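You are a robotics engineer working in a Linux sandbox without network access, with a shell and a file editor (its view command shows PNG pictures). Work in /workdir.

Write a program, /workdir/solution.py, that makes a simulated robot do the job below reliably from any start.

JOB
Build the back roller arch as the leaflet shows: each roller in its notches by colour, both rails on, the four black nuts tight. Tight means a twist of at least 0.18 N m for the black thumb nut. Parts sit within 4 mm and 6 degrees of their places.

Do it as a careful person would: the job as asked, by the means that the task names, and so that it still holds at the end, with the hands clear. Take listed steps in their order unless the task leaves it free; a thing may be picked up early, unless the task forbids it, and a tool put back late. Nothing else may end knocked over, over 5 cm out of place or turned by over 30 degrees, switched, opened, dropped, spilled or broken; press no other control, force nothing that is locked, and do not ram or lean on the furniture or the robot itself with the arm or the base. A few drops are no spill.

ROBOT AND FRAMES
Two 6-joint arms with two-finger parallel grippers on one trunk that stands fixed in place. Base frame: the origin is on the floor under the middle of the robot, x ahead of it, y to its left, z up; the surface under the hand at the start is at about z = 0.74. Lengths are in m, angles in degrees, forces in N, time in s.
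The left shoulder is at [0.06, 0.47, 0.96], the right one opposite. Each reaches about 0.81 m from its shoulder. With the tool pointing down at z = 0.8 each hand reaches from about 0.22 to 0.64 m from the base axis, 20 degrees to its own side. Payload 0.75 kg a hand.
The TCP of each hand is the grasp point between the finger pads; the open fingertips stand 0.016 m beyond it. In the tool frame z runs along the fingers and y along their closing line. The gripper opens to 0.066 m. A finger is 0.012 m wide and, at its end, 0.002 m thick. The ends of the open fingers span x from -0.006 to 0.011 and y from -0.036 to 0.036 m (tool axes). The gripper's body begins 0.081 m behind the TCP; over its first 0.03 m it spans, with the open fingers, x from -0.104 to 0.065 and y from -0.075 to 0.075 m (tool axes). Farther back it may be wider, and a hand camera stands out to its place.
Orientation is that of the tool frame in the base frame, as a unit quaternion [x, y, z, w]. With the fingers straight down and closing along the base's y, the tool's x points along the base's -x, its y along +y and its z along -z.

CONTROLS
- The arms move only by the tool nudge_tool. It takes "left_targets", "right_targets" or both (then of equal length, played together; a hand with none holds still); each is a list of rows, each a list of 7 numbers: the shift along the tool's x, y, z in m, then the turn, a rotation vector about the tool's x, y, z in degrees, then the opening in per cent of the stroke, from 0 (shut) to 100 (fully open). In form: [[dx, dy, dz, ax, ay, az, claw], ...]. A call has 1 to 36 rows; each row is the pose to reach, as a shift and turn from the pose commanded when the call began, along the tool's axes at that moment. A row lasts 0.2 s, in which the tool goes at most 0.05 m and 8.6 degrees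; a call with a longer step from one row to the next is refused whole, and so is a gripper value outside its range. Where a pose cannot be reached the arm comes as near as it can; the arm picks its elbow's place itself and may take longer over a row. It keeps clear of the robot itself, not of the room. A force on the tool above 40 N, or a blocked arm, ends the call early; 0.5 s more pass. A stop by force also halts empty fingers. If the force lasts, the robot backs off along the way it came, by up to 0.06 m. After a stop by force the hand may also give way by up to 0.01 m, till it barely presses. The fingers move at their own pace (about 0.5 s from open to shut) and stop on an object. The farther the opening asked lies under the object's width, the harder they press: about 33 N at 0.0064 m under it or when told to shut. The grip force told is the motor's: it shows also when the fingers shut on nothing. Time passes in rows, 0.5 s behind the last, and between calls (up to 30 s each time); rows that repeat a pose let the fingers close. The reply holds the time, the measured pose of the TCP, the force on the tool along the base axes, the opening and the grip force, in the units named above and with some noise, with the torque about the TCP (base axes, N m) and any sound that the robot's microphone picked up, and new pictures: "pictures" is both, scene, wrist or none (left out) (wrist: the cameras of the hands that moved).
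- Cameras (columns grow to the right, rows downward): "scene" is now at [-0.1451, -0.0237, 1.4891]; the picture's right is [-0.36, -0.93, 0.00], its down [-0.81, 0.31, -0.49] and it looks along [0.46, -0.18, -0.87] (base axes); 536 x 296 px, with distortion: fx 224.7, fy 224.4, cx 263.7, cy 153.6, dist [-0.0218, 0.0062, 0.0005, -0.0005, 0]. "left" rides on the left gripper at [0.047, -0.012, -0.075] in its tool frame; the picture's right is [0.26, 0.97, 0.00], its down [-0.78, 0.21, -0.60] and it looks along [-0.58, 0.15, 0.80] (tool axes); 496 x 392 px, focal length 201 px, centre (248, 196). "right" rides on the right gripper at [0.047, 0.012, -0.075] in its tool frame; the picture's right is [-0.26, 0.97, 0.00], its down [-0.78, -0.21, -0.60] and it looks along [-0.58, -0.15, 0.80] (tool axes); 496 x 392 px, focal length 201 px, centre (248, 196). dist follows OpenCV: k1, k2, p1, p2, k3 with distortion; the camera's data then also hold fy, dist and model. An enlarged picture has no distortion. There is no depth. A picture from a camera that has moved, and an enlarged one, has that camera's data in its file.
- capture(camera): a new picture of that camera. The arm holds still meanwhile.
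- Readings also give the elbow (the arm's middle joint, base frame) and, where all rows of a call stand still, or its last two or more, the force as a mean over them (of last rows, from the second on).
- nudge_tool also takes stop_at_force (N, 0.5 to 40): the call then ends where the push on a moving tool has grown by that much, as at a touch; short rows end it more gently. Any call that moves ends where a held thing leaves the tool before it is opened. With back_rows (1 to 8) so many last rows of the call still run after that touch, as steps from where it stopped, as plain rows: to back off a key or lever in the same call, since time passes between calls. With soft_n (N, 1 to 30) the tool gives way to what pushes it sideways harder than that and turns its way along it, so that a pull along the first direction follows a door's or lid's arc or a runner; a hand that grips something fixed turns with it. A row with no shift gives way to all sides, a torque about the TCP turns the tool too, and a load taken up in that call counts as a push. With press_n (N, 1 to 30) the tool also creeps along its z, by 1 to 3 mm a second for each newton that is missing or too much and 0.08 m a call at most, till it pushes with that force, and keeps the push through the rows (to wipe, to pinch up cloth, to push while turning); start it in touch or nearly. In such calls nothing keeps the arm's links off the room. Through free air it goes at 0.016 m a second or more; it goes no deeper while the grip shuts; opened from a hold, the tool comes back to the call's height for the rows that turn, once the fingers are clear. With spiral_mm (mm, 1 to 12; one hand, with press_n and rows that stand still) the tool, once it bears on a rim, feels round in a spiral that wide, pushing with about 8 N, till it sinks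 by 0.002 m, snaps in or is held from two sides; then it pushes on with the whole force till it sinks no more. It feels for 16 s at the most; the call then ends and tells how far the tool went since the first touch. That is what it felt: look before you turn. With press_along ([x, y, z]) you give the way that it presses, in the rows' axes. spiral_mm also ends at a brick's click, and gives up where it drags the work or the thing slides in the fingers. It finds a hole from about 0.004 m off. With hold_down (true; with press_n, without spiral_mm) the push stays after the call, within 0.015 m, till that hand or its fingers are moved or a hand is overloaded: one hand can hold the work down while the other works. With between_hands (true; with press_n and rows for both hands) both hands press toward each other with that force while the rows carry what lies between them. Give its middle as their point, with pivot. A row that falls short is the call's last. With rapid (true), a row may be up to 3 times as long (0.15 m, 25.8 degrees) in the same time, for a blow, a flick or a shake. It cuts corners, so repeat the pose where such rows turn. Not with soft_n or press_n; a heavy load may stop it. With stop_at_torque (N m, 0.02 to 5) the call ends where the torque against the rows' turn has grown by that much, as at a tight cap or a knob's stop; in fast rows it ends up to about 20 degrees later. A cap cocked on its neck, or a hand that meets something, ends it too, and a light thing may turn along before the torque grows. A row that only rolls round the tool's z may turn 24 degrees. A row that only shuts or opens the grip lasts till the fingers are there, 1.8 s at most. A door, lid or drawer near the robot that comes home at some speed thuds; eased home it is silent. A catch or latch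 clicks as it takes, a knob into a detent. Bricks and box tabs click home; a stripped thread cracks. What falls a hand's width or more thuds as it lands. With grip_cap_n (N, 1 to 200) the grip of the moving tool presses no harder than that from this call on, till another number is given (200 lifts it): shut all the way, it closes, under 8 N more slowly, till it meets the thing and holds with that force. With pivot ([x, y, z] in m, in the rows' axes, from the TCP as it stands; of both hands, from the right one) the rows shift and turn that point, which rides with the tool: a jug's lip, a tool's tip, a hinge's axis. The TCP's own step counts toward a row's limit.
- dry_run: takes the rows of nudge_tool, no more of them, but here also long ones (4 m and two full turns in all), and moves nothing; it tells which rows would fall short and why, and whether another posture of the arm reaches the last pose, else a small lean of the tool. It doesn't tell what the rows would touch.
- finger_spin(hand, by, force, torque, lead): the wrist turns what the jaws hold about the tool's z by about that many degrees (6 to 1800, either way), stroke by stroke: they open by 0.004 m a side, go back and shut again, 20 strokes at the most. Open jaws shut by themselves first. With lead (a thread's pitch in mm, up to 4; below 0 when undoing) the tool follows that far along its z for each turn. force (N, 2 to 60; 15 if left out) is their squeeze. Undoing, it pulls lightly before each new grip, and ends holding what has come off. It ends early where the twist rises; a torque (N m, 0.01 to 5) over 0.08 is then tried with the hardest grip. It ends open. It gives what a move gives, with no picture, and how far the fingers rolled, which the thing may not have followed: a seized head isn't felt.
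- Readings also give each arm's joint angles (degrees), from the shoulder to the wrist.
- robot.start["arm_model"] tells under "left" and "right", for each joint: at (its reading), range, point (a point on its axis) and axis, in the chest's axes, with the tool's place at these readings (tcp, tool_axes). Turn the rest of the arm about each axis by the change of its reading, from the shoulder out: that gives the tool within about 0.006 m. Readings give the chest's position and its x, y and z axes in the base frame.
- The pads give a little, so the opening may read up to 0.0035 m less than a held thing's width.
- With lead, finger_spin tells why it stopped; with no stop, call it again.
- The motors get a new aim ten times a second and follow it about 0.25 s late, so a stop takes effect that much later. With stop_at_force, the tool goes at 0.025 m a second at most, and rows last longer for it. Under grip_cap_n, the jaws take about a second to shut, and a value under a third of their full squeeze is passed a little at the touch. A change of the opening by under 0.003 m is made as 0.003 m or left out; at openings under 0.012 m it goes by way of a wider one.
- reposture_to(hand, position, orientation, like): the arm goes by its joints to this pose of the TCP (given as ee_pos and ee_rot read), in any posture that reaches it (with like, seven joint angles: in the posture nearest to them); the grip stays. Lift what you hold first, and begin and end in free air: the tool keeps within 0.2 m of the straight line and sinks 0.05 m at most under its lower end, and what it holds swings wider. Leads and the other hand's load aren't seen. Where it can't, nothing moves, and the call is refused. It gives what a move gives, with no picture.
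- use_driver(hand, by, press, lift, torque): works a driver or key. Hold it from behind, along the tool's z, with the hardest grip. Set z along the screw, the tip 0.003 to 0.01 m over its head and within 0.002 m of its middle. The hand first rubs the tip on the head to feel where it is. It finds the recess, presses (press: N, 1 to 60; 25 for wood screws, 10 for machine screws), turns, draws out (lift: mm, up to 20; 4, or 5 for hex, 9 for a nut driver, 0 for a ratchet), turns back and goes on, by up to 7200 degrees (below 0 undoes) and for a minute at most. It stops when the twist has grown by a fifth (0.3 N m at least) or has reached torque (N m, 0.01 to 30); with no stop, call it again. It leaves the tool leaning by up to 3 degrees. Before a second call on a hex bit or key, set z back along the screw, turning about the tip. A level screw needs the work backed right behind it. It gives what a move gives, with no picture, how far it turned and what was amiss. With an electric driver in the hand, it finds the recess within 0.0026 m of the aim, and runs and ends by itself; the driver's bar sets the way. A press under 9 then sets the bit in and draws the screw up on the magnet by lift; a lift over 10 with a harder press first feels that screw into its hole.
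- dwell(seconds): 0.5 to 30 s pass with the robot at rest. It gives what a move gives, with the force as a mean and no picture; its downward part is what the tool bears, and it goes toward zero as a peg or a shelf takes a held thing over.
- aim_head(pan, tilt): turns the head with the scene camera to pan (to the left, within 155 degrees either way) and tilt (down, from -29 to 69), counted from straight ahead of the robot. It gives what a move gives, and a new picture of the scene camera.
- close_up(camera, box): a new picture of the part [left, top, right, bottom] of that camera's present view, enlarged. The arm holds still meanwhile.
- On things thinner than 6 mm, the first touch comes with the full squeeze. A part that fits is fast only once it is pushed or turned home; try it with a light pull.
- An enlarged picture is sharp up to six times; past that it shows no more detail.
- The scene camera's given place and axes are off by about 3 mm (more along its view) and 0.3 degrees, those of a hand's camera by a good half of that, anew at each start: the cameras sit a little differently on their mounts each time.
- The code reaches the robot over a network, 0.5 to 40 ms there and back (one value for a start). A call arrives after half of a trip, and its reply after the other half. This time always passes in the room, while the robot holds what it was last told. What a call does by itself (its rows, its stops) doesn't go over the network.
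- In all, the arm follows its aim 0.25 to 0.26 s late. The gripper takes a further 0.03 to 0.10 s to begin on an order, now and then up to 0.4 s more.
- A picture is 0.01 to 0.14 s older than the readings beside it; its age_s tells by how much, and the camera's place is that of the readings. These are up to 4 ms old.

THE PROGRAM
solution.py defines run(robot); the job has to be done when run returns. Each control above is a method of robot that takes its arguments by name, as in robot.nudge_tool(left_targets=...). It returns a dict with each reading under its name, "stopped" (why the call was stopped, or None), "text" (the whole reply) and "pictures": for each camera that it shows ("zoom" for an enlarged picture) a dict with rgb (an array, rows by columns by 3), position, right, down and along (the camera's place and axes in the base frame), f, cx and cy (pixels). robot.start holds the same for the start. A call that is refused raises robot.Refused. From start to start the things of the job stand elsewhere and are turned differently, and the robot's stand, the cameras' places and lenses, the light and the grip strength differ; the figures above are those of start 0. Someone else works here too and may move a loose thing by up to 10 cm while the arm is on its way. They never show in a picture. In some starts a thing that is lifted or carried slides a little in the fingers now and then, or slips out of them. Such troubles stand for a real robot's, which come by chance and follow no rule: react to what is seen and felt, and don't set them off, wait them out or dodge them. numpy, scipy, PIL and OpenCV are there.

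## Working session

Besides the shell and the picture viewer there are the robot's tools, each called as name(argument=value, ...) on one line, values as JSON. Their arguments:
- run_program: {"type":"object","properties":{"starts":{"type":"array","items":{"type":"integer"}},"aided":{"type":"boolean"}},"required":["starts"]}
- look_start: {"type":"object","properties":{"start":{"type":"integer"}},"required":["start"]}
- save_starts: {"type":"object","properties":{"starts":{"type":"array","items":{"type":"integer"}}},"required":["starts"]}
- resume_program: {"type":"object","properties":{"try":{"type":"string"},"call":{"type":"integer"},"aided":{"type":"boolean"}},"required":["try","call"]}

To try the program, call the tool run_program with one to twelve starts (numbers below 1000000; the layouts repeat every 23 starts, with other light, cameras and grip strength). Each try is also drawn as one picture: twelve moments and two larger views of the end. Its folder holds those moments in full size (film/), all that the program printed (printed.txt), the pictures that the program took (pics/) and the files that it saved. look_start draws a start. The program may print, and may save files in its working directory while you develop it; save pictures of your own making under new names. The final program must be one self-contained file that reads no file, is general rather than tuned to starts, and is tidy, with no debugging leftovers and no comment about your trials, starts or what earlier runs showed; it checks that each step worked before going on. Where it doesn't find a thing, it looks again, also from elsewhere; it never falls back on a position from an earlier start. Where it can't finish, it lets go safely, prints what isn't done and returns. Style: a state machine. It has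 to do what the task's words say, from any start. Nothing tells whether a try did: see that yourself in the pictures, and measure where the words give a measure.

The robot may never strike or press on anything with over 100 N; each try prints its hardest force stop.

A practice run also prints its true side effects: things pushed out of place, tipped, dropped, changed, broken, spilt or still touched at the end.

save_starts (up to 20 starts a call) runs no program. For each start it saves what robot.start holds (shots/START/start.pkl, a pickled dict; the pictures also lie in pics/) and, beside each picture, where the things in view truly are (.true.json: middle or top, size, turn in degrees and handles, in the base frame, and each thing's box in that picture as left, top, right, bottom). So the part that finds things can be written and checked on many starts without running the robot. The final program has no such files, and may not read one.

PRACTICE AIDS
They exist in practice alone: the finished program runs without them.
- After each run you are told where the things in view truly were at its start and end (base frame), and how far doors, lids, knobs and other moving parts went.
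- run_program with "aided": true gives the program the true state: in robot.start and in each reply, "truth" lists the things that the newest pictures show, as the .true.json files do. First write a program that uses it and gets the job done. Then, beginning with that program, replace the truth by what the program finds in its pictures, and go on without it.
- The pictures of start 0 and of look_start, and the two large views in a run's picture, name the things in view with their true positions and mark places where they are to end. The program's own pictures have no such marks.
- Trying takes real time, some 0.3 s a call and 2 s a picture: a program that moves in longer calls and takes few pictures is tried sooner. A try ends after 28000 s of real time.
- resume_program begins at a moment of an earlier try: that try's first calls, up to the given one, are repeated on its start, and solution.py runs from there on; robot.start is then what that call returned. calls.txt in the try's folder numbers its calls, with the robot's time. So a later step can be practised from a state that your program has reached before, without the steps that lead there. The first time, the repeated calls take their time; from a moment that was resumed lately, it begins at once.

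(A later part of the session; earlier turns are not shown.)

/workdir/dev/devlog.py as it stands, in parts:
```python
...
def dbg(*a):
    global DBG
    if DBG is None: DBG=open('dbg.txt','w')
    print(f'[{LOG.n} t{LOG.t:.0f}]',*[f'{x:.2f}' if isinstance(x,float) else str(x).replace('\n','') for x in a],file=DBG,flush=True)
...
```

run_program(starts=[9,2,17,7,20,19,0,5])

```text
start 9: the program ran to its end; ended at 751 s after 356 calls; force stops 0; side effects: none; picture: runs/020_start9/film.png
truly, at the start (base frame, m): roller frame middle [0.617, -0.132, 0.771], turned -90.0 degrees; beige roller middle [0.434, -0.074, 0.768], turned -87.0 degrees; teal roller middle [0.443, -0.242, 0.768], turned -87.0 degrees; black roller middle [0.428, 0.037, 0.768], turned -87.0 degrees; black roller middle [0.44, -0.186, 0.768], turned -87.0 degrees; teal roller middle [0.431, -0.018, 0.768], turned -87.0 degrees; beige roller middle [0.437, -0.13, 0.768], turned -87.0 degrees; curved keeper rail middle [0.561, 0.112, 0.765], turned 1.0 degrees; curved keeper rail middle [0.549, -0.341, 0.765], turned 1.0 degrees; black thumb nut middle [0.488, 0.16, 0.747], turned -107.0 degrees; black thumb nut middle [0.562, 0.164, 0.747], turned 110.0 degrees; black thumb nut middle [0.481, -0.395, 0.747], turned 151.0 degrees; black thumb nut middle [0.651, -0.398, 0.747], turned 140.0 degrees; ribbed roller rest middle [0.436, -0.102, 0.745], turned -87.0 degrees; blue plug middle [0.385, -0.518, 0.747], turned -90.0 degrees; yellow plug middle [0.42, -0.518, 0.747], turned -90.0 degrees
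truly, at the end (base frame, m): roller frame middle [0.572, -0.105, 0.771], turned -89.0 degrees; beige roller middle [0.436, -0.078, 0.768], turned -87.0 degrees; teal roller middle [0.574, -0.177, 0.785], turned -89.0 degrees; black roller middle [0.572, -0.082, 0.793], turned -89.0 degrees; black roller middle [0.574, -0.13, 0.793], turned -89.0 degrees; teal roller middle [0.438, -0.023, 0.768], turned -87.0 degrees; beige roller middle [0.439, -0.134, 0.768], turned -87.0 degrees; curved keeper rail middle [0.561, 0.112, 0.765], turned 1.0 degrees; curved keeper rail middle [0.549, -0.341, 0.765], turned 1.0 degrees; black thumb nut middle [0.488, 0.16, 0.747], turned -107.0 degrees; black thumb nut middle [0.562, 0.164, 0.747], turned 110.0 degrees; black thumb nut middle [0.481, -0.395, 0.747], turned 151.0 degrees; black thumb nut middle [0.651, -0.398, 0.747], turned 140.0 degrees; blue plug middle [0.385, -0.518, 0.747], turned -90.0 degrees; yellow plug middle [0.42, -0.518, 0.747], turned -90.0 degrees; green plug middle [0.455, -0.518, 0.747], turned -90.0 degrees
[143] Trouble: a pose is out of reach
[175] Trouble: a pose is out of reach
[202] Trouble: a pose is out of reach
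[225] Trouble: a pose is out of reach
[254] Trouble: a pose is out of reach
[277] Trouble: stopped in row 7 (left hand): the held thing left the tool; the commanded pose is now the measured one
[299] Trouble: a pose is out of reach
[324] Trouble: a pose is out of reach
[349] Trouble: a pose is out of reach
[356] Not done: left teal roller, left beige roller, right beige roller, far rail, near rail, far left nut, far right nut, near left nut, near right nut
[356] t 750.7 cpu 92

start 2: the program ran to its end; ended at 2704 s after 1306 calls; force stops 0; side effects: none; picture: runs/020_start2/film.png
truly, at the start (base frame, m): roller frame middle [0.609, -0.108, 0.771], turned -95.0 degrees; beige roller middle [0.411, -0.101, 0.768], turned -86.0 degrees; teal roller middle [0.422, -0.269, 0.768], turned -86.0 degrees; black roller middle [0.404, 0.011, 0.768], turned -86.0 degrees; black roller middle [0.418, -0.213, 0.768], turned -86.0 degrees; teal roller middle [0.407, -0.045, 0.768], turned -86.0 degrees; beige roller middle [0.415, -0.157, 0.768], turned -86.0 degrees; curved keeper rail middle [0.555, 0.1, 0.765], turned 0.0 degrees; curved keeper rail middle [0.535, -0.328, 0.765], turned 0.0 degrees; black thumb nut middle [0.401, 0.152, 0.747], turned 58.0 degrees; black thumb nut middle [0.683, 0.145, 0.747], turned 172.0 degrees; black thumb nut middle [0.432, -0.376, 0.747], turned 68.0 degrees; black thumb nut middle [0.49, -0.427, 0.747], turned -152.0 degrees; ribbed roller rest middle [0.413, -0.129, 0.745], turned -86.0 degrees; blue plug middle [0.385, -0.518, 0.747], turned -90.0 degrees; yellow plug middle [0.42, -0.518, 0.747], turned -90.0 degrees
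truly, at the end (base frame, m): roller frame middle [0.51, -0.126, 0.771], turned -84.0 degrees; beige roller middle [0.499, -0.006, 0.767], turned -84.0 degrees; teal roller middle [0.515, -0.197, 0.784], turned -85.0 degrees; black roller middle [0.509, -0.102, 0.793], turned -84.0 degrees; black roller middle [0.513, -0.149, 0.793], turned -84.0 degrees; teal roller middle [0.504, -0.054, 0.785], turned -84.0 degrees; beige roller middle [0.523, -0.245, 0.767], turned -84.0 degrees; curved keeper rail middle [0.453, -0.131, 0.785], turned -84.0 degrees; curved keeper rail middle [0.566, -0.12, 0.785], turned 96.0 degrees; black thumb nut middle [0.438, 0.033, 0.776], turned 96.0 degrees; black thumb nut middle [0.55, 0.044, 0.776], turned -178.0 degrees; black thumb nut middle [0.47, -0.295, 0.776], turned -29.0 degrees; black thumb nut middle [0.581, -0.285, 0.776], turned -100.0 degrees; blue plug middle [0.385, -0.518, 0.747], turned -90.0 degrees; yellow plug middle [0.42, -0.518, 0.747], turned -90.0 degrees; green plug middle [0.455, -0.518, 0.747], turned -90.0 degrees
[136] Trouble: the teal roller does not go into its notches
[184] Trouble: the teal roller does not go into its notches
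[280] Trouble: the beige roller does not go into its notches
[313] Trouble: a pose is out of reach
[483] Trouble: the rail does not go over the studs
[1306] The arch is built.
[1306] t 2702.7 cpu 256

start 17: the program ran to its end; ended at 23 s after 8 calls; force stops 0; side effects: none; picture: runs/020_start17/film.png
truly, at the start (base frame, m): roller frame middle [0.609, 0.081, 0.771], turned -86.0 degrees; beige roller middle [0.438, 0.124, 0.768], turned -93.0 degrees; teal roller middle [0.43, -0.043, 0.768], turned -93.0 degrees; black roller middle [0.443, 0.236, 0.768], turned -93.0 degrees; black roller middle [0.432, 0.013, 0.768], turned -93.0 degrees; teal roller middle [0.44, 0.18, 0.768], turned -93.0 degrees; beige roller middle [0.435, 0.069, 0.768], turned -93.0 degrees; curved keeper rail middle [0.556, 0.319, 0.765], turned -1.0 degrees; curved keeper rail middle [0.607, -0.148, 0.765], turned -4.0 degrees; black thumb nut middle [0.606, 0.37, 0.747], turned 24.0 degrees; black thumb nut middle [0.679, 0.362, 0.747], turned -88.0 degrees; black thumb nut middle [0.447, -0.206, 0.747], turned 62.0 degrees; black thumb nut middle [0.725, -0.235, 0.747], turned -85.0 degrees; ribbed roller rest middle [0.436, 0.097, 0.745], turned -93.0 degrees; blue plug middle [0.385, -0.318, 0.747], turned -90.0 degrees; yellow plug middle [0.42, -0.318, 0.747], turned -90.0 degrees
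truly, at the end (base frame, m): roller frame middle [0.609, 0.081, 0.771], turned -86.0 degrees; beige roller middle [0.438, 0.124, 0.768], turned -93.0 degrees; teal roller middle [0.43, -0.043, 0.768], turned -93.0 degrees; black roller middle [0.443, 0.236, 0.768], turned -93.0 degrees; black roller middle [0.432, 0.013, 0.768], turned -93.0 degrees; teal roller middle [0.44, 0.18, 0.768], turned -93.0 degrees; beige roller middle [0.435, 0.069, 0.768], turned -93.0 degrees; curved keeper rail middle [0.556, 0.319, 0.765], turned -1.0 degrees; curved keeper rail middle [0.607, -0.148, 0.765], turned -4.0 degrees; black thumb nut middle [0.606, 0.37, 0.747], turned 24.0 degrees; black thumb nut middle [0.679, 0.362, 0.747], turned -88.0 degrees; black thumb nut middle [0.447, -0.206, 0.747], turned 62.0 degrees; black thumb nut middle [0.725, -0.235, 0.747], turned -85.0 degrees; blue plug middle [0.385, -0.318, 0.747], turned -90.0 degrees; yellow plug middle [0.42, -0.318, 0.747], turned -90.0 degrees; green plug middle [0.455, -0.318, 0.747], turned -90.0 degrees
Traceback (most recent call last):
  File "solution.py", line 2058, in run
    try: main(robot)
         ~~~~^^^^^^^
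  File "solution.py", line 2054, in main
    def main(robot): Job(robot).run();print('t',LOG.t,'cpu',round(time.process_time()))
                     ~~~~~~~~~~~~~~^^
  File "solution.py", line 1883, in run
    state = state()
  File "solution.py", line 1935, in relay
    self.skill.work(part)
    ~~~~~~~~~~~~~~~^^^^^^
  File "solution.py", line 1827, in work
    self.way = self.plan([part], self.spots(part))
               ~~~~~~~~~^^^^^^^^^^^^^^^^^^^^^^^^^^
  File "solution.py", line 2030, in g
    r=f(self,*a,**k);dbg(cls.__name__+'.'+name,*show(self,r,*a));return r
  File "solution.py", line 1288, in plan
    way = cheapest(paired, seats[0].name)
                           ~~~~~^^^
IndexError: list index out of range

start 7: the program ran to its end; ended at 2271 s after 1001 calls; force stops 0; side effects: none; picture: runs/020_start7/film.png
truly, at the start (base frame, m): roller frame middle [0.58, -0.073, 0.771], turned -97.0 degrees; beige roller middle [0.391, -0.037, 0.768], turned -91.0 degrees; teal roller middle [0.388, -0.205, 0.768], turned -91.0 degrees; black roller middle [0.394, 0.075, 0.768], turned -91.0 degrees; black roller middle [0.389, -0.149, 0.768], turned -91.0 degrees; teal roller middle [0.393, 0.019, 0.768], turned -91.0 degrees; beige roller middle [0.39, -0.093, 0.768], turned -91.0 degrees; curved keeper rail middle [0.523, 0.147, 0.765], turned 1.0 degrees; curved keeper rail middle [0.494, -0.301, 0.765], turned 2.0 degrees; black thumb nut middle [0.443, 0.206, 0.747], turned -162.0 degrees; black thumb nut middle [0.662, 0.205, 0.747], turned -149.0 degrees; black thumb nut middle [0.473, -0.362, 0.747], turned 100.0 degrees; black thumb nut middle [0.743, -0.295, 0.747], turned -178.0 degrees; ribbed roller rest middle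 [0.391, -0.065, 0.745], turned -91.0 degrees; blue plug middle [0.335, -0.468, 0.747], turned -90.0 degrees; yellow plug middle [0.37, -0.468, 0.747], turned -90.0 degrees
truly, at the end (base frame, m): roller frame middle [0.498, -0.079, 0.771], turned -91.0 degrees; beige roller middle [0.501, 0.041, 0.767], turned -91.0 degrees; teal roller middle [0.497, -0.151, 0.784], turned -91.0 degrees; black roller middle [0.499, -0.055, 0.793], turned -91.0 degrees; black roller middle [0.497, -0.103, 0.793], turned -91.0 degrees; teal roller middle [0.499, -0.007, 0.785], turned -91.0 degrees; beige roller middle [0.496, -0.199, 0.767], turned -91.0 degrees; curved keeper rail middle [0.442, -0.079, 0.785], turned -91.0 degrees; curved keeper rail middle [0.555, -0.08, 0.785], turned 89.0 degrees; black thumb nut middle [0.444, 0.086, 0.776], turned 175.0 degrees; black thumb nut middle [0.556, 0.085, 0.776], turned -142.0 degrees; black thumb nut middle [0.439, -0.244, 0.776], turned 125.0 degrees; black thumb nut middle [0.551, -0.245, 0.776], turned -105.0 degrees; blue plug middle [0.335, -0.468, 0.747], turned -90.0 degrees; yellow plug middle [0.37, -0.468, 0.747], turned -90.0 degrees; green plug middle [0.405, -0.468, 0.747], turned -90.0 degrees
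[814] Trouble: no way to reach the far right nut
[1001] The arch is built.
[1001] t 2269.2 cpu 166

start 20: the program ran to its end; ended at 701 s after 366 calls; force stops 0; side effects: none; picture: runs/020_start20/film.png
truly, at the start (base frame, m): roller frame middle [0.635, 0.076, 0.771], turned -107.0 degrees; beige roller middle [0.414, 0.108, 0.768], turned -91.0 degrees; teal roller middle [0.41, -0.06, 0.768], turned -91.0 degrees; black roller middle [0.416, 0.22, 0.768], turned -91.0 degrees; black roller middle [0.411, -0.004, 0.768], turned -91.0 degrees; teal roller middle [0.415, 0.164, 0.768], turned -91.0 degrees; beige roller middle [0.412, 0.052, 0.768], turned -91.0 degrees; curved keeper rail middle [0.555, 0.308, 0.765], turned 2.0 degrees; curved keeper rail middle [0.534, -0.165, 0.765], turned 2.0 degrees; black thumb nut middle [0.452, 0.377, 0.747], turned 7.0 degrees; black thumb nut middle [0.755, 0.354, 0.747], turned 169.0 degrees; black thumb nut middle [0.419, -0.227, 0.747], turned 116.0 degrees; black thumb nut middle [0.697, -0.223, 0.747], turned -166.0 degrees; ribbed roller rest middle [0.413, 0.08, 0.745], turned -91.0 degrees; blue plug middle [0.385, -0.318, 0.747], turned -90.0 degrees; yellow plug middle [0.42, -0.318, 0.747], turned -90.0 degrees
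truly, at the end (base frame, m): roller frame middle [0.556, 0.045, 0.771], turned -93.0 degrees; beige roller middle [0.563, 0.164, 0.767], turned -93.0 degrees; teal roller middle [0.554, -0.026, 0.785], turned -93.0 degrees; black roller middle [0.559, 0.068, 0.793], turned -93.0 degrees; black roller middle [0.556, 0.021, 0.793], turned -93.0 degrees; teal roller middle [0.561, 0.117, 0.785], turned -93.0 degrees; beige roller middle [0.552, -0.076, 0.767], turned -93.0 degrees; curved keeper rail middle [0.556, 0.309, 0.765], turned 3.0 degrees; curved keeper rail middle [0.5, 0.048, 0.785], turned 87.0 degrees; black thumb nut middle [0.452, 0.377, 0.747], turned 7.0 degrees; black thumb nut middle [0.755, 0.354, 0.747], turned 169.0 degrees; black thumb nut middle [0.419, -0.227, 0.747], turned 116.0 degrees; black thumb nut middle [0.697, -0.223, 0.747], turned -166.0 degrees; blue plug middle [0.385, -0.318, 0.747], turned -90.0 degrees; yellow plug middle [0.42, -0.318, 0.747], turned -90.0 degrees; green plug middle [0.455, -0.318, 0.747], turned -90.0 degrees
[104] Trouble: stopped in row 9 (right hand): the held thing left the tool; the commanded pose is now the measured one
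[201] Trouble: the frame is not where it was
[264] Trouble: no way to reach the far rail
[292] Trouble: no way to reach the far rail
[322] Trouble: no way to reach the far rail
[345] Trouble: no way to reach the far rail
[358] Trouble: stopped in row 7 (left hand): the held thing left the tool; the commanded pose is now the measured one
[366] Trouble: no way to reach the far rail
[366] Not done: far rail, far left nut, far right nut, near left nut, near right nut
[366] t 697.7 cpu 101

start 19: the program ran to its end; ended at 989 s after 521 calls; force stops 0; side effects: none; picture: runs/020_start19/film.png
truly, at the start (base frame, m): roller frame middle [0.568, -0.026, 0.771], turned -90.0 degrees; beige roller middle [0.419, 0.028, 0.768], turned -92.0 degrees; teal roller middle [0.412, -0.14, 0.768], turned -92.0 degrees; black roller middle [0.423, 0.14, 0.768], turned -92.0 degrees; black roller middle [0.414, -0.084, 0.768], turned -92.0 degrees; teal roller middle [0.421, 0.084, 0.768], turned -92.0 degrees; beige roller middle [0.416, -0.028, 0.768], turned -92.0 degrees; curved keeper rail middle [0.582, 0.209, 0.765], turned 2.0 degrees; curved keeper rail middle [0.555, -0.24, 0.765], turned 0.0 degrees; black thumb nut middle [0.496, 0.261, 0.747], turned 157.0 degrees; black thumb nut middle [0.673, 0.133, 0.747], turned 119.0 degrees; black thumb nut middle [0.421, -0.303, 0.747], turned -104.0 degrees; black thumb nut middle [0.692, -0.323, 0.747], turned -143.0 degrees; ribbed roller rest middle [0.417, 0.0, 0.745], turned -92.0 degrees
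truly, at the end (base frame, m): roller frame middle [0.56, -0.012, 0.771], turned -92.0 degrees; beige roller middle [0.565, 0.107, 0.767], turned -92.0 degrees; teal roller middle [0.558, -0.084, 0.785], turned -91.0 degrees; black roller middle [0.562, 0.011, 0.793], turned -92.0 degrees; black roller middle [0.56, -0.035, 0.793], turned -92.0 degrees; teal roller middle [0.562, 0.059, 0.785], turned -92.0 degrees; beige roller middle [0.557, -0.131, 0.767], turned -92.0 degrees; curved keeper rail middle [0.582, 0.209, 0.765], turned 2.0 degrees; curved keeper rail middle [0.562, -0.227, 0.765], turned 0.0 degrees; black thumb nut middle [0.496, 0.261, 0.747], turned 157.0 degrees; black thumb nut middle [0.673, 0.133, 0.747], turned 119.0 degrees; black thumb nut middle [0.421, -0.303, 0.747], turned -104.0 degrees; black thumb nut middle [0.692, -0.323, 0.747], turned -143.0 degrees; blue plug middle [0.385, -0.418, 0.747], turned -90.0 degrees; yellow plug middle [0.42, -0.418, 0.747], turned -90.0 degrees; green plug middle [0.455, -0.418, 0.747], turned -90.0 degrees
[90] Trouble: the black roller does not go into its notches
[236] Trouble: the frame is not where it was
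[254] Trouble: a pose is out of reach
[277] Trouble: a pose is out of reach
[298] Trouble: a pose is out of reach
[321] Trouble: a pose is out of reach
[343] Trouble: a pose is out of reach
[366] Trouble: a pose is out of reach
[491] Trouble: the rail does not go over the studs
[515] Trouble: a pose is out of reach
[521] Not done: far rail, near rail, far left nut, far right nut, near left nut, near right nut
[521] t 988.5 cpu 149

start 0: the program ran to its end; ended at 2270 s after 1055 calls; force stops 0; side effects: none; picture: runs/020_start0/film.png
truly, at the start (base frame, m): roller frame middle [0.52, -0.115, 0.771], turned -90.0 degrees; beige roller middle [0.367, -0.099, 0.768], turned -91.0 degrees; teal roller middle [0.364, -0.267, 0.768], turned -91.0 degrees; black roller middle [0.369, 0.013, 0.768], turned -91.0 degrees; black roller middle [0.365, -0.211, 0.768], turned -91.0 degrees; teal roller middle [0.368, -0.043, 0.768], turned -91.0 degrees; beige roller middle [0.366, -0.155, 0.768], turned -91.0 degrees; curved keeper rail middle [0.519, 0.103, 0.765], turned 0.0 degrees; curved keeper rail middle [0.52, -0.376, 0.765], turned 0.0 degrees; black thumb nut middle [0.35, 0.156, 0.747], turned 55.0 degrees; black thumb nut middle [0.471, 0.152, 0.747], turned -51.0 degrees; black thumb nut middle [0.334, -0.442, 0.747], turned -178.0 degrees; black thumb nut middle [0.44, -0.33, 0.747], turned 2.0 degrees; ribbed roller rest middle [0.366, -0.127, 0.745], turned -91.0 degrees; green plug middle [0.405, -0.518, 0.747], turned -90.0 degrees; yellow plug middle [0.37, -0.518, 0.747], turned -90.0 degrees
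truly, at the end (base frame, m): roller frame middle [0.459, -0.109, 0.771], turned -91.0 degrees; beige roller middle [0.462, 0.011, 0.767], turned -91.0 degrees; teal roller middle [0.455, -0.181, 0.784], turned -91.0 degrees; black roller middle [0.458, -0.085, 0.793], turned -91.0 degrees; black roller middle [0.456, -0.133, 0.793], turned -91.0 degrees; teal roller middle [0.462, -0.037, 0.785], turned -92.0 degrees; beige roller middle [0.454, -0.229, 0.767], turned -91.0 degrees; curved keeper rail middle [0.402, -0.107, 0.785], turned -91.0 degrees; curved keeper rail middle [0.515, -0.11, 0.785], turned 89.0 degrees; black thumb nut middle [0.407, 0.058, 0.776], turned 102.0 degrees; black thumb nut middle [0.519, 0.055, 0.776], turned -61.0 degrees; black thumb nut middle [0.399, -0.272, 0.776], turned -160.0 degrees; black thumb nut middle [0.511, -0.275, 0.776], turned -22.0 degrees; blue plug middle [0.335, -0.518, 0.747], turned -90.0 degrees; yellow plug middle [0.37, -0.518, 0.747], turned -90.0 degrees; green plug middle [0.405, -0.518, 0.747], turned -90.0 degrees
[1055] The arch is built.
[1055] t 2268.9 cpu 159

start 5: the program ran to its end; ended at 2596 s after 1174 calls; force stops 0; side effects: none; picture: runs/020_start5/film.png
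truly, at the start (base frame, m): roller frame middle [0.599, 0.038, 0.771], turned -100.0 degrees; beige roller middle [0.406, 0.075, 0.768], turned -95.0 degrees; teal roller middle [0.391, -0.092, 0.768], turned -95.0 degrees; black roller middle [0.416, 0.187, 0.768], turned -95.0 degrees; black roller middle [0.396, -0.036, 0.768], turned -95.0 degrees; teal roller middle [0.411, 0.131, 0.768], turned -95.0 degrees; beige roller middle [0.401, 0.019, 0.768], turned -95.0 degrees; curved keeper rail middle [0.496, 0.256, 0.765], turned 0.0 degrees; curved keeper rail middle [0.523, -0.19, 0.765], turned 0.0 degrees; black thumb nut middle [0.357, 0.301, 0.747], turned 148.0 degrees; black thumb nut middle [0.617, 0.311, 0.747], turned 122.0 degrees; black thumb nut middle [0.582, -0.231, 0.747], turned -50.0 degrees; ribbed roller rest middle [0.404, 0.047, 0.745], turned -95.0 degrees; blue plug middle [0.335, -0.368, 0.747], turned -90.0 degrees; yellow plug middle [0.37, -0.368, 0.747], turned -90.0 degrees; green plug middle [0.405, -0.368, 0.747], turned -90.0 degrees
truly, at the end (base frame, m): roller frame middle [0.495, 0.041, 0.771], turned -95.0 degrees; beige roller middle [0.506, 0.161, 0.767], turned -95.0 degrees; teal roller middle [0.488, -0.031, 0.785], turned -95.0 degrees; black roller middle [0.498, 0.065, 0.793], turned -95.0 degrees; black roller middle [0.492, 0.017, 0.793], turned -95.0 degrees; teal roller middle [0.502, 0.112, 0.784], turned -95.0 degrees; beige roller middle [0.484, -0.079, 0.767], turned -95.0 degrees; curved keeper rail middle [0.55, 0.036, 0.785], turned -95.0 degrees; curved keeper rail middle [0.438, 0.046, 0.785], turned 85.0 degrees; black thumb nut middle [0.454, 0.21, 0.776], turned 58.0 degrees; black thumb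 nut middle [0.565, 0.201, 0.776], turned 144.0 degrees; black thumb nut middle [0.425, -0.118, 0.776], turned 107.0 degrees; black thumb nut middle [0.536, -0.128, 0.776], turned 4.0 degrees; blue plug middle [0.335, -0.368, 0.747], turned -90.0 degrees; yellow plug middle [0.37, -0.368, 0.747], turned -90.0 degrees; green plug middle [0.405, -0.368, 0.747], turned -90.0 degrees
[202] Trouble: the frame is not where it was
[222] Trouble: a pose is out of reach
[246] Trouble: a pose is out of reach
[271] Trouble: a pose is out of reach
[295] Trouble: a pose is out of reach
[319] Trouble: a pose is out of reach
[341] Trouble: a pose is out of reach
[1174] The arch is built.
[1174] t 2594.5 cpu 200
```

```bash
cd /workdir/runs; cat > ../dev/d.sh <<'E'
#!/bin/bash
# d.sh run from to
awk -v a=$2 -v b=$3 '{n=substr($1,2)+0; if(n>=a&&n<=b) print}' /workdir/runs/$1/dbg.txt | sed 's/  */ /g; s/Skill\.//; s/\[ /[/g' | cut -c1-${4:-190}
E
chmod +x ../dev/d.sh; D=../dev/d.sh; $D 020_start9 120 176; echo; $D 020_start5 188 247; echo; $D 020_start17 0 10
```

```text
[121 t219] follow_held [0.81 0.77] in hand [0.18 0.09 -3.83] d [0.1 0.1 0.2 0.1 0.2 0.1] miss [-0.4 0.8 46.8 -0.3 0.8 46.7]
[125 t226] follow_held [0.82 0.84] in hand [0.72 0.1 -3.26] d [0. 0.5 -0.6 3.4 0. -0.1] miss [0.1 -0. 22. 1.5 0.2 15.9]
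[127 t229] follow_held [0.84 0.86] in hand [0.77 0.11 -3.44] d [0. 0.1 0.2 0.2 0. 0. ] miss [-0. -0.4 1. 0.1 -0.4 0.9]
[131 t236] SEATED right teal roller [0.79 0.82] [0.2 -0.4 1.1 0.1 0. -0.1]
[131 t236] plan left teal roller left cost 4.96 grip 4 lean 19 40 
[135 t252] sight teal roller [0.78 0.88]
[137 t255] sight teal roller [0.76 0.81]
[140 t260] sight teal roller [0.71 0.86]
[141 t262] pick teal roller left 21.40 [427.76 -18.61 768.82]
[143 t264] follow_held [0.33 0.75] in hand [2.5 0.07 -3.32] d [2.4 3.3 -0.6 -14.3 -0. 0.6] miss [16.3 143.4 19.5 20.5 146.4 45.1]
[143 t264] PRINT Trouble: a pose is out of reach
[153 t286] Bench.look_from_head missing []
[153 t286] plan left teal roller left cost 6.09 grip 4 lean 21 46 
[156 t298] sight teal roller [0.74 0.85]
[158 t301] sight teal roller [0.75 0.81]
[160 t304] sight teal roller [0.73 0.84]
[162 t307] pick teal roller left 21.40 [429.72 -20.2 769.62]
[164 t310] follow_held [0.69 0.72] in hand [2.37 0.06 -0.65] d [-0.4 2.4 -4.1 -4.5 0.1 1.6] miss [12.4 141.1 26.9 17.5 141.5 34.7]
[166 t314] follow_held [0.72 0.8 ] in hand [2.99 0.05 0.53] d [-0.1 -0.4 -0.2 -0.1 -0. -0. ] miss [-0.6 0.6 46.7 0.3 0.6 47.6]
[171 t323] follow_held [0.77 0.75] in hand [3.2 0.05 0.91] d [-0. 0. -0. -0.1 -0. 0. ] miss [-0.5 -0. 21. -0.4 -0. 21.4]
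[173 t326] follow_held [0.78 0.79] in hand [3.48 0.04 -1.41] d [0.3 0.8 2.3 -1.6 0. 0.1] miss [-2. -1.9 15.5 1.3 -1.8 17.8]
[175 t328] follow_held [0.78 0.79] in hand [2.7 -0.01 -1.46] d [-0. -0.8 0.4 -4.4 0.1 0. ] miss [-2.2 -0.4 16.7 3. -0.1 23.5]
[175 t328] PRINT Trouble: a pose is out of reach

[188 t379] SEATED right beige roller [0.8 0.79] [-0.9 1.7 3. 1.9 0. 0.1]
[193 t389] Bench.look_from_head missing []
[195 t397] sight frame [0.84 0.84]
[197 t400] sight frame [0.86 0.86]
[199 t403] sight frame [0.78 0.78]
[202 t407] PRINT Trouble: the frame is not where it was
[209 t418] Bench.look_from_head missing []
[209 t418] plan far rail left cost 5.64 grip 5 lean 31 31 
[212 t430] sight rail [nan 0.91]
[214 t433] sight rail [nan 0.79]
[216 t436] sight rail [nan 0.67]
[220 t443] pick rail left 15.10 [501.69 259.78 739.99]
[222 t446] follow_held [nan 0.88] in hand [1.63 0.01 -0.01] d [0.5 1.4 8.7 -0.5 2.5 -0.6] miss [389.2 -54.4 28.7 43.4 274.9 11.1]
[222 t446] PRINT Trouble: a pose is out of reach
[232 t466] Bench.look_from_head missing []
[232 t466] plan far rail left cost 5.75 grip 5 lean 31 31 
[235 t478] sight rail [nan 0.86]
[237 t481] sight rail [nan 0.83]
[240 t486] sight rail [nan 0.84]
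[244 t493] pick rail left 15.10 [502.78 254.14 740.31]
[246 t495] follow_held [nan 0.9] in hand [2.42 0.1 0.68] d [1. -1.9 -2.7 -0.5 -1. 0.7] miss [391.7 -54.8 7.2 39.8 274.7 9.2]
[246 t495] PRINT Trouble: a pose is out of reach

[8 t14] Bench.look_from_head missing []
```

```bash
cd /workdir/runs; D=../dev/d.sh; $D 020_start2 95 137; echo; $D 020_start19 40 91; echo; $D 020_start20 186 266
```

```text
[95 t179] follow_held [0.81 0.81] in hand [-1.03 0.2 -2.94] d [-0. -0.1 0.3 0. 0. -0.1] miss [-0.3 0.5 1.5 -0.1 0.5 1.1]
[99 t185] SEATED right teal roller [0.76 0.73] [-0.2 0.5 1. -0. 0. -0.5]
[99 t185] plan left teal roller left cost 6.01 grip 4 lean 19 46 
[103 t202] sight teal roller [0.76 0.87]
[105 t205] sight teal roller [0.79 0.86]
[109 t211] sight teal roller [0.71 0.91]
[110 t213] pick teal roller left 21.60 [408.11 -46.79 769.03]
[112 t215] follow_held [0.7 0.78] in hand [-0.03 -0.01 -1.77] d [-0.1 -1.5 -1.2 -2.1 0. 0.7] miss [11.1 143.7 31.4 13.1 143.8 35.3]
[114 t219] follow_held [0.79 0.85] in hand [-0.66 0.06 -0.62] d [0.1 0.1 -0. 0. 0. 0.2] miss [-4.7 1.1 46.8 -5.3 1.1 46. ]
[118 t225] follow_held [0.8 0.88] in hand [-0.63 0.06 -0.44] d [0. 0.1 -0. 0. -0. 0.1] miss [-0.7 0.6 20.2 -0.4 0.6 19.6]
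[120 t228] follow_held [0.78 0.86] in hand [-0.76 0.04 -0.92] d [0. 0. 0.4 0.3 -0. -0.1] miss [-1.7 -0.5 13.2 -2.6 -0.5 13.6]
[126 t237] follow_held [0.8 0.9] in hand [-0.83 0.04 -1. ] d [-0. 0. -0. 0. -0. 0.] miss [1.1 -0.3 19.1 1.7 -0.3 18.6]
[128 t240] follow_held [0.79 0.89] in hand [-0.79 0.03 -1.05] d [0. 0. 0.1 0.2 -0. -0.1] miss [-0.7 -1.3 12. -1.5 -1.2 12.9]
[130 t242] follow_held [0.79 0.9 ] in hand [-0.69 0.03 -0.94] d [-0. 0. -0. 0.1 -0. -0. ] miss [0.1 -0.3 18.1 -0. -0.3 18. ]
[132 t245] follow_held [0.82 0.89] in hand [-0.68 0.02 -0.93] d [0. 0. 0. 0. -0. 0.] miss [-0.3 -1.1 11.9 -0.3 -1.1 12.2]
[134 t247] follow_held [0.8 0.9] in hand [-0.66 0.02 -0.9 ] d [-0. -0. -0. 0. -0. -0.] miss [-1.2 -1.1 19.5 -0.9 -1.1 19.7]
[136 t250] follow_held [0.81 0.9 ] in hand [-0.65 0.02 -0.93] d [0. 0. 0. 0. -0. 0.] miss [-0.6 -1.8 12.8 -0.3 -1.8 13.7]
[136 t250] PRINT Trouble: the teal roller does not go into its notches

[40 t86] sight black roller [0.86 0.75]
[43 t91] sight black roller [0.86 0.78]
[44 t93] pick black roller right 22.10 [413.92 -86.82 767.09]
[46 t95] follow_held [0.81 0.83] in hand [-0.71 -0. -4.15] d [0. -1.3 0.7 -0.4 -0. 0.1] miss [-45.4 147.4 24.8 -49.4 147.5 23.9]
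[48 t99] follow_held [0.86 0.84] in hand [-0.92 -0.02 -3.95] d [-0. -0.2 -0.3 -0.1 -0.1 0. ] miss [0.2 -1.5 47.9 0.1 -1.5 48.6]
[53 t108] follow_held [0.83 0.84] in hand [-1.02 -0. -3.73] d [0. -0.1 -0.1 -0. 0. 0.1] miss [0.8 0.3 20.5 0.7 0.3 19.8]
[55 t110] follow_held [0.75 0.83] in hand [-1.08 -0.02 -3.7 ] d [-0. -0.1 -0. -0.2 -0. -0.1] miss [0.7 -0.6 4.5 0.7 -0.6 5.1]
[59 t117] SEATED right black roller [0.87 0.77] [2. -2.2 -3.2 -1.1 -0. -0.2]
[59 t117] plan left black roller left cost 2.58 grip 2 lean 9 43 
[62 t132] sight black roller [0.82 0.77]
[64 t135] sight black roller [0.79 0.79]
[66 t138] sight black roller [0.76 0.87]
[67 t140] pick black roller left 21.60 [423.82 136.05 768.52]
[69 t142] follow_held [nan 0.87] in hand [0.57 -0.01 -3.31] d [-1. -0.4 -0.5 0.6 -0. 0.3] miss [128.2 141.3 24.5 124. 141.4 22.5]
[71 t146] follow_held [0.82 0.84] in hand [0.44 0.01 -2.46] d [-0. 0.2 0. -0.1 0. -0.1] miss [-2.2 0.5 48.2 -2.8 0.5 48.5]
[73 t150] follow_held [0.78 0.85] in hand [0.46 0.01 -2.54] d [0. 0.1 0.1 0.1 -0. 0. ] miss [-0.8 -0.4 20.4 -0.7 -0.4 20.4]
[75 t153] follow_held [0.8 0.87] in hand [0.38 0. -2.82] d [-0. 0. 0.2 0.1 -0. -0. ] miss [0.2 -1.6 7.6 0.7 -1.6 7.7]
[78 t157] follow_held [0.79 0.83] in hand [0.39 0. -2.85] d [-0. 0. 0. 0.3 -0. -0. ] miss [-0.4 -0.2 19.6 -0.2 -0.2 18.8]
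[80 t160] follow_held [0.8 0.84] in hand [0.45 -0. -2.91] d [-0. 0.1 0.1 0. -0. -0. ] miss [-1.2 -1.3 9.3 -1.4 -1.3 9.7]
[82 t162] follow_held [0.79 0.9 ] in hand [0.66 -0.02 -1.77] d [-0. -0. -1.2 2.5 -0. 0.1] miss [0.1 -0.5 19.1 -3. -0.4 15. ]
[84 t164] follow_held [0.77 0.87] in hand [0.72 -0.01 -1.78] d [0. 0. -0. 0. 0. 0.] miss [0.6 0.3 18. 0.2 0.3 17.9]
[86 t167] follow_held [0.8 0.86] in hand [0.83 -0.03 -2.14] d [-0. 0.1 0.4 0.2 -0. -0.1] miss [-0.5 -1.8 7.4 -0.9 -1.8 7.9]
[88 t169] follow_held [0.81 0.9 ] in hand [0.95 -0.04 -2.27] d [-0. 0.1 0.1 0.1 -0. -0.1] miss [-0.3 -0.2 19.1 -0.5 -0.2 19.2]
[90 t172] follow_held [0.8 0.9] in hand [1.06 -0.04 -2.36] d [-0. 0.1 0.1 0.2 -0. -0.1] miss [-1.2 -1.8 8.4 -1.7 -1.8 8.8]
[90 t172] PRINT Trouble: the black roller does not go into its notches

[187 t392] SEATED right beige roller [0.8 0.77] [-1. -1.1 1.7 1.5 -0. 0.4]
[192 t401] Bench.look_from_head missing []
[194 t410] sight frame [0.81 0.81]
[196 t413] sight frame [0.88 0.87]
[198 t416] sight frame [0.79 0.8 ]
[201 t420] PRINT Trouble: the frame is not where it was
[208 t431] Bench.look_from_head missing []
[208 t431] plan near rail right cost 10.12 grip 0 lean 6 6 
[210 t441] sight rail [nan 0.81]
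[212 t445] sight rail [0.74 0.8 ]
[216 t451] sight rail [nan 0.82]
[217 t453] pick rail right 15.20 [540.54 -166.09 740.82]
[219 t455] follow_held [nan 0.87] in hand [0.05 -0.25 0.55] d [-0.1 1.1 0.1 1.4 0. -0.2] miss [365.9 208.6 12. 61.5 -120.6 10.6]
[222 t465] follow_held [0.75 0.88] in hand [0.09 -0.25 0.37] d [0.1 0.2 1.1 0.4 0.4 -0.1] miss [-2.2 -1.3 54.1 -2.2 0.1 56.2]
[226 t473] follow_held [0.77 0.83] in hand [0.24 -0.15 0.47] d [0.4 -0.8 -1.2 -2. -0.5 0.2] miss [-1.7 -2. 51.7 -1.7 0.1 56.5]
[229 t477] follow_held [0.78 0.73] in hand [0.06 -0.22 0.76] d [-0.1 0.3 -0.3 -0.1 -0. -0.1] miss [0.6 1. 29.5 0.6 1.3 35.3]
[233 t480] follow_held [0.78 0.83] in hand [0.11 -0.22 0.77] d [0. -0.1 0. -0.1 0. 0.1] miss [1.4 -0.4 23.2 1.3 -0.2 30.2]
[237 t482] follow_held [0.76 0.78] in hand [0.12 -0.23 0.85] d [0. -0. -0.1 -0.1 -0. 0. ] miss [0.6 0.5 25.2 0.5 1.1 31.8]
[240 t485] follow_held [0.76 0.75] in hand [0.01 -0.27 0.96] d [-0.2 -0. 2.4 0.2 1. 0. ] miss [0.3 1.5 22. 0.2 1.7 30.3]
[243 t487] follow_held [0.77 0.78] in hand [0.04 -0.28 1.1 ] d [-0. -0.1 -0.2 0.1 -0. 0. ] miss [0.4 -0.6 29.2 0.3 0.3 34.8]
[247 t490] follow_held [0.74 0.79] in hand [0.07 -0.29 1.12] d [0. 0. 0. -0.1 0. -0. ] miss [0.3 0.2 25.2 0.2 1.3 31.8]
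[250 t492] follow_held [0.78 0.84] in hand [0.05 -0.3 1.12] d [0. 0.1 -0.2 -0. -0.1 -0. ] miss [-0.5 -0.5 14.2 -0.8 -0. 28.4]
[253 t495] follow_held [0.78 0.8 ] in hand [0.06 -0.3 1.13] d [-0. -0. -0.1 0. -0. -0. ] miss [0.6 0. 8.8 0.2 -0.2 24.8]
[256 t499] follow_held [0.78 0.8 ] in hand [0.04 -0.29 0.97] d [-0. -0.1 0.1 0. -0. 0. ] miss [-1.1 -0.5 8.7 -1.1 0.4 13.2]
[259 t502] follow_held [0.78 0.76] in hand [0.11 -0.3 0.97] d [0.1 -0. -0.1 -0. -0.1 0. ] miss [-0.2 -1. 2.5 -0.2 -0.4 4. ]
[264 t509] SEATED near rail [0.76 0.68] [0.5 0.6 0.1 -0.2 -0. 0. ]
[264 t509] PRINT Trouble: no way to reach the far rail
```

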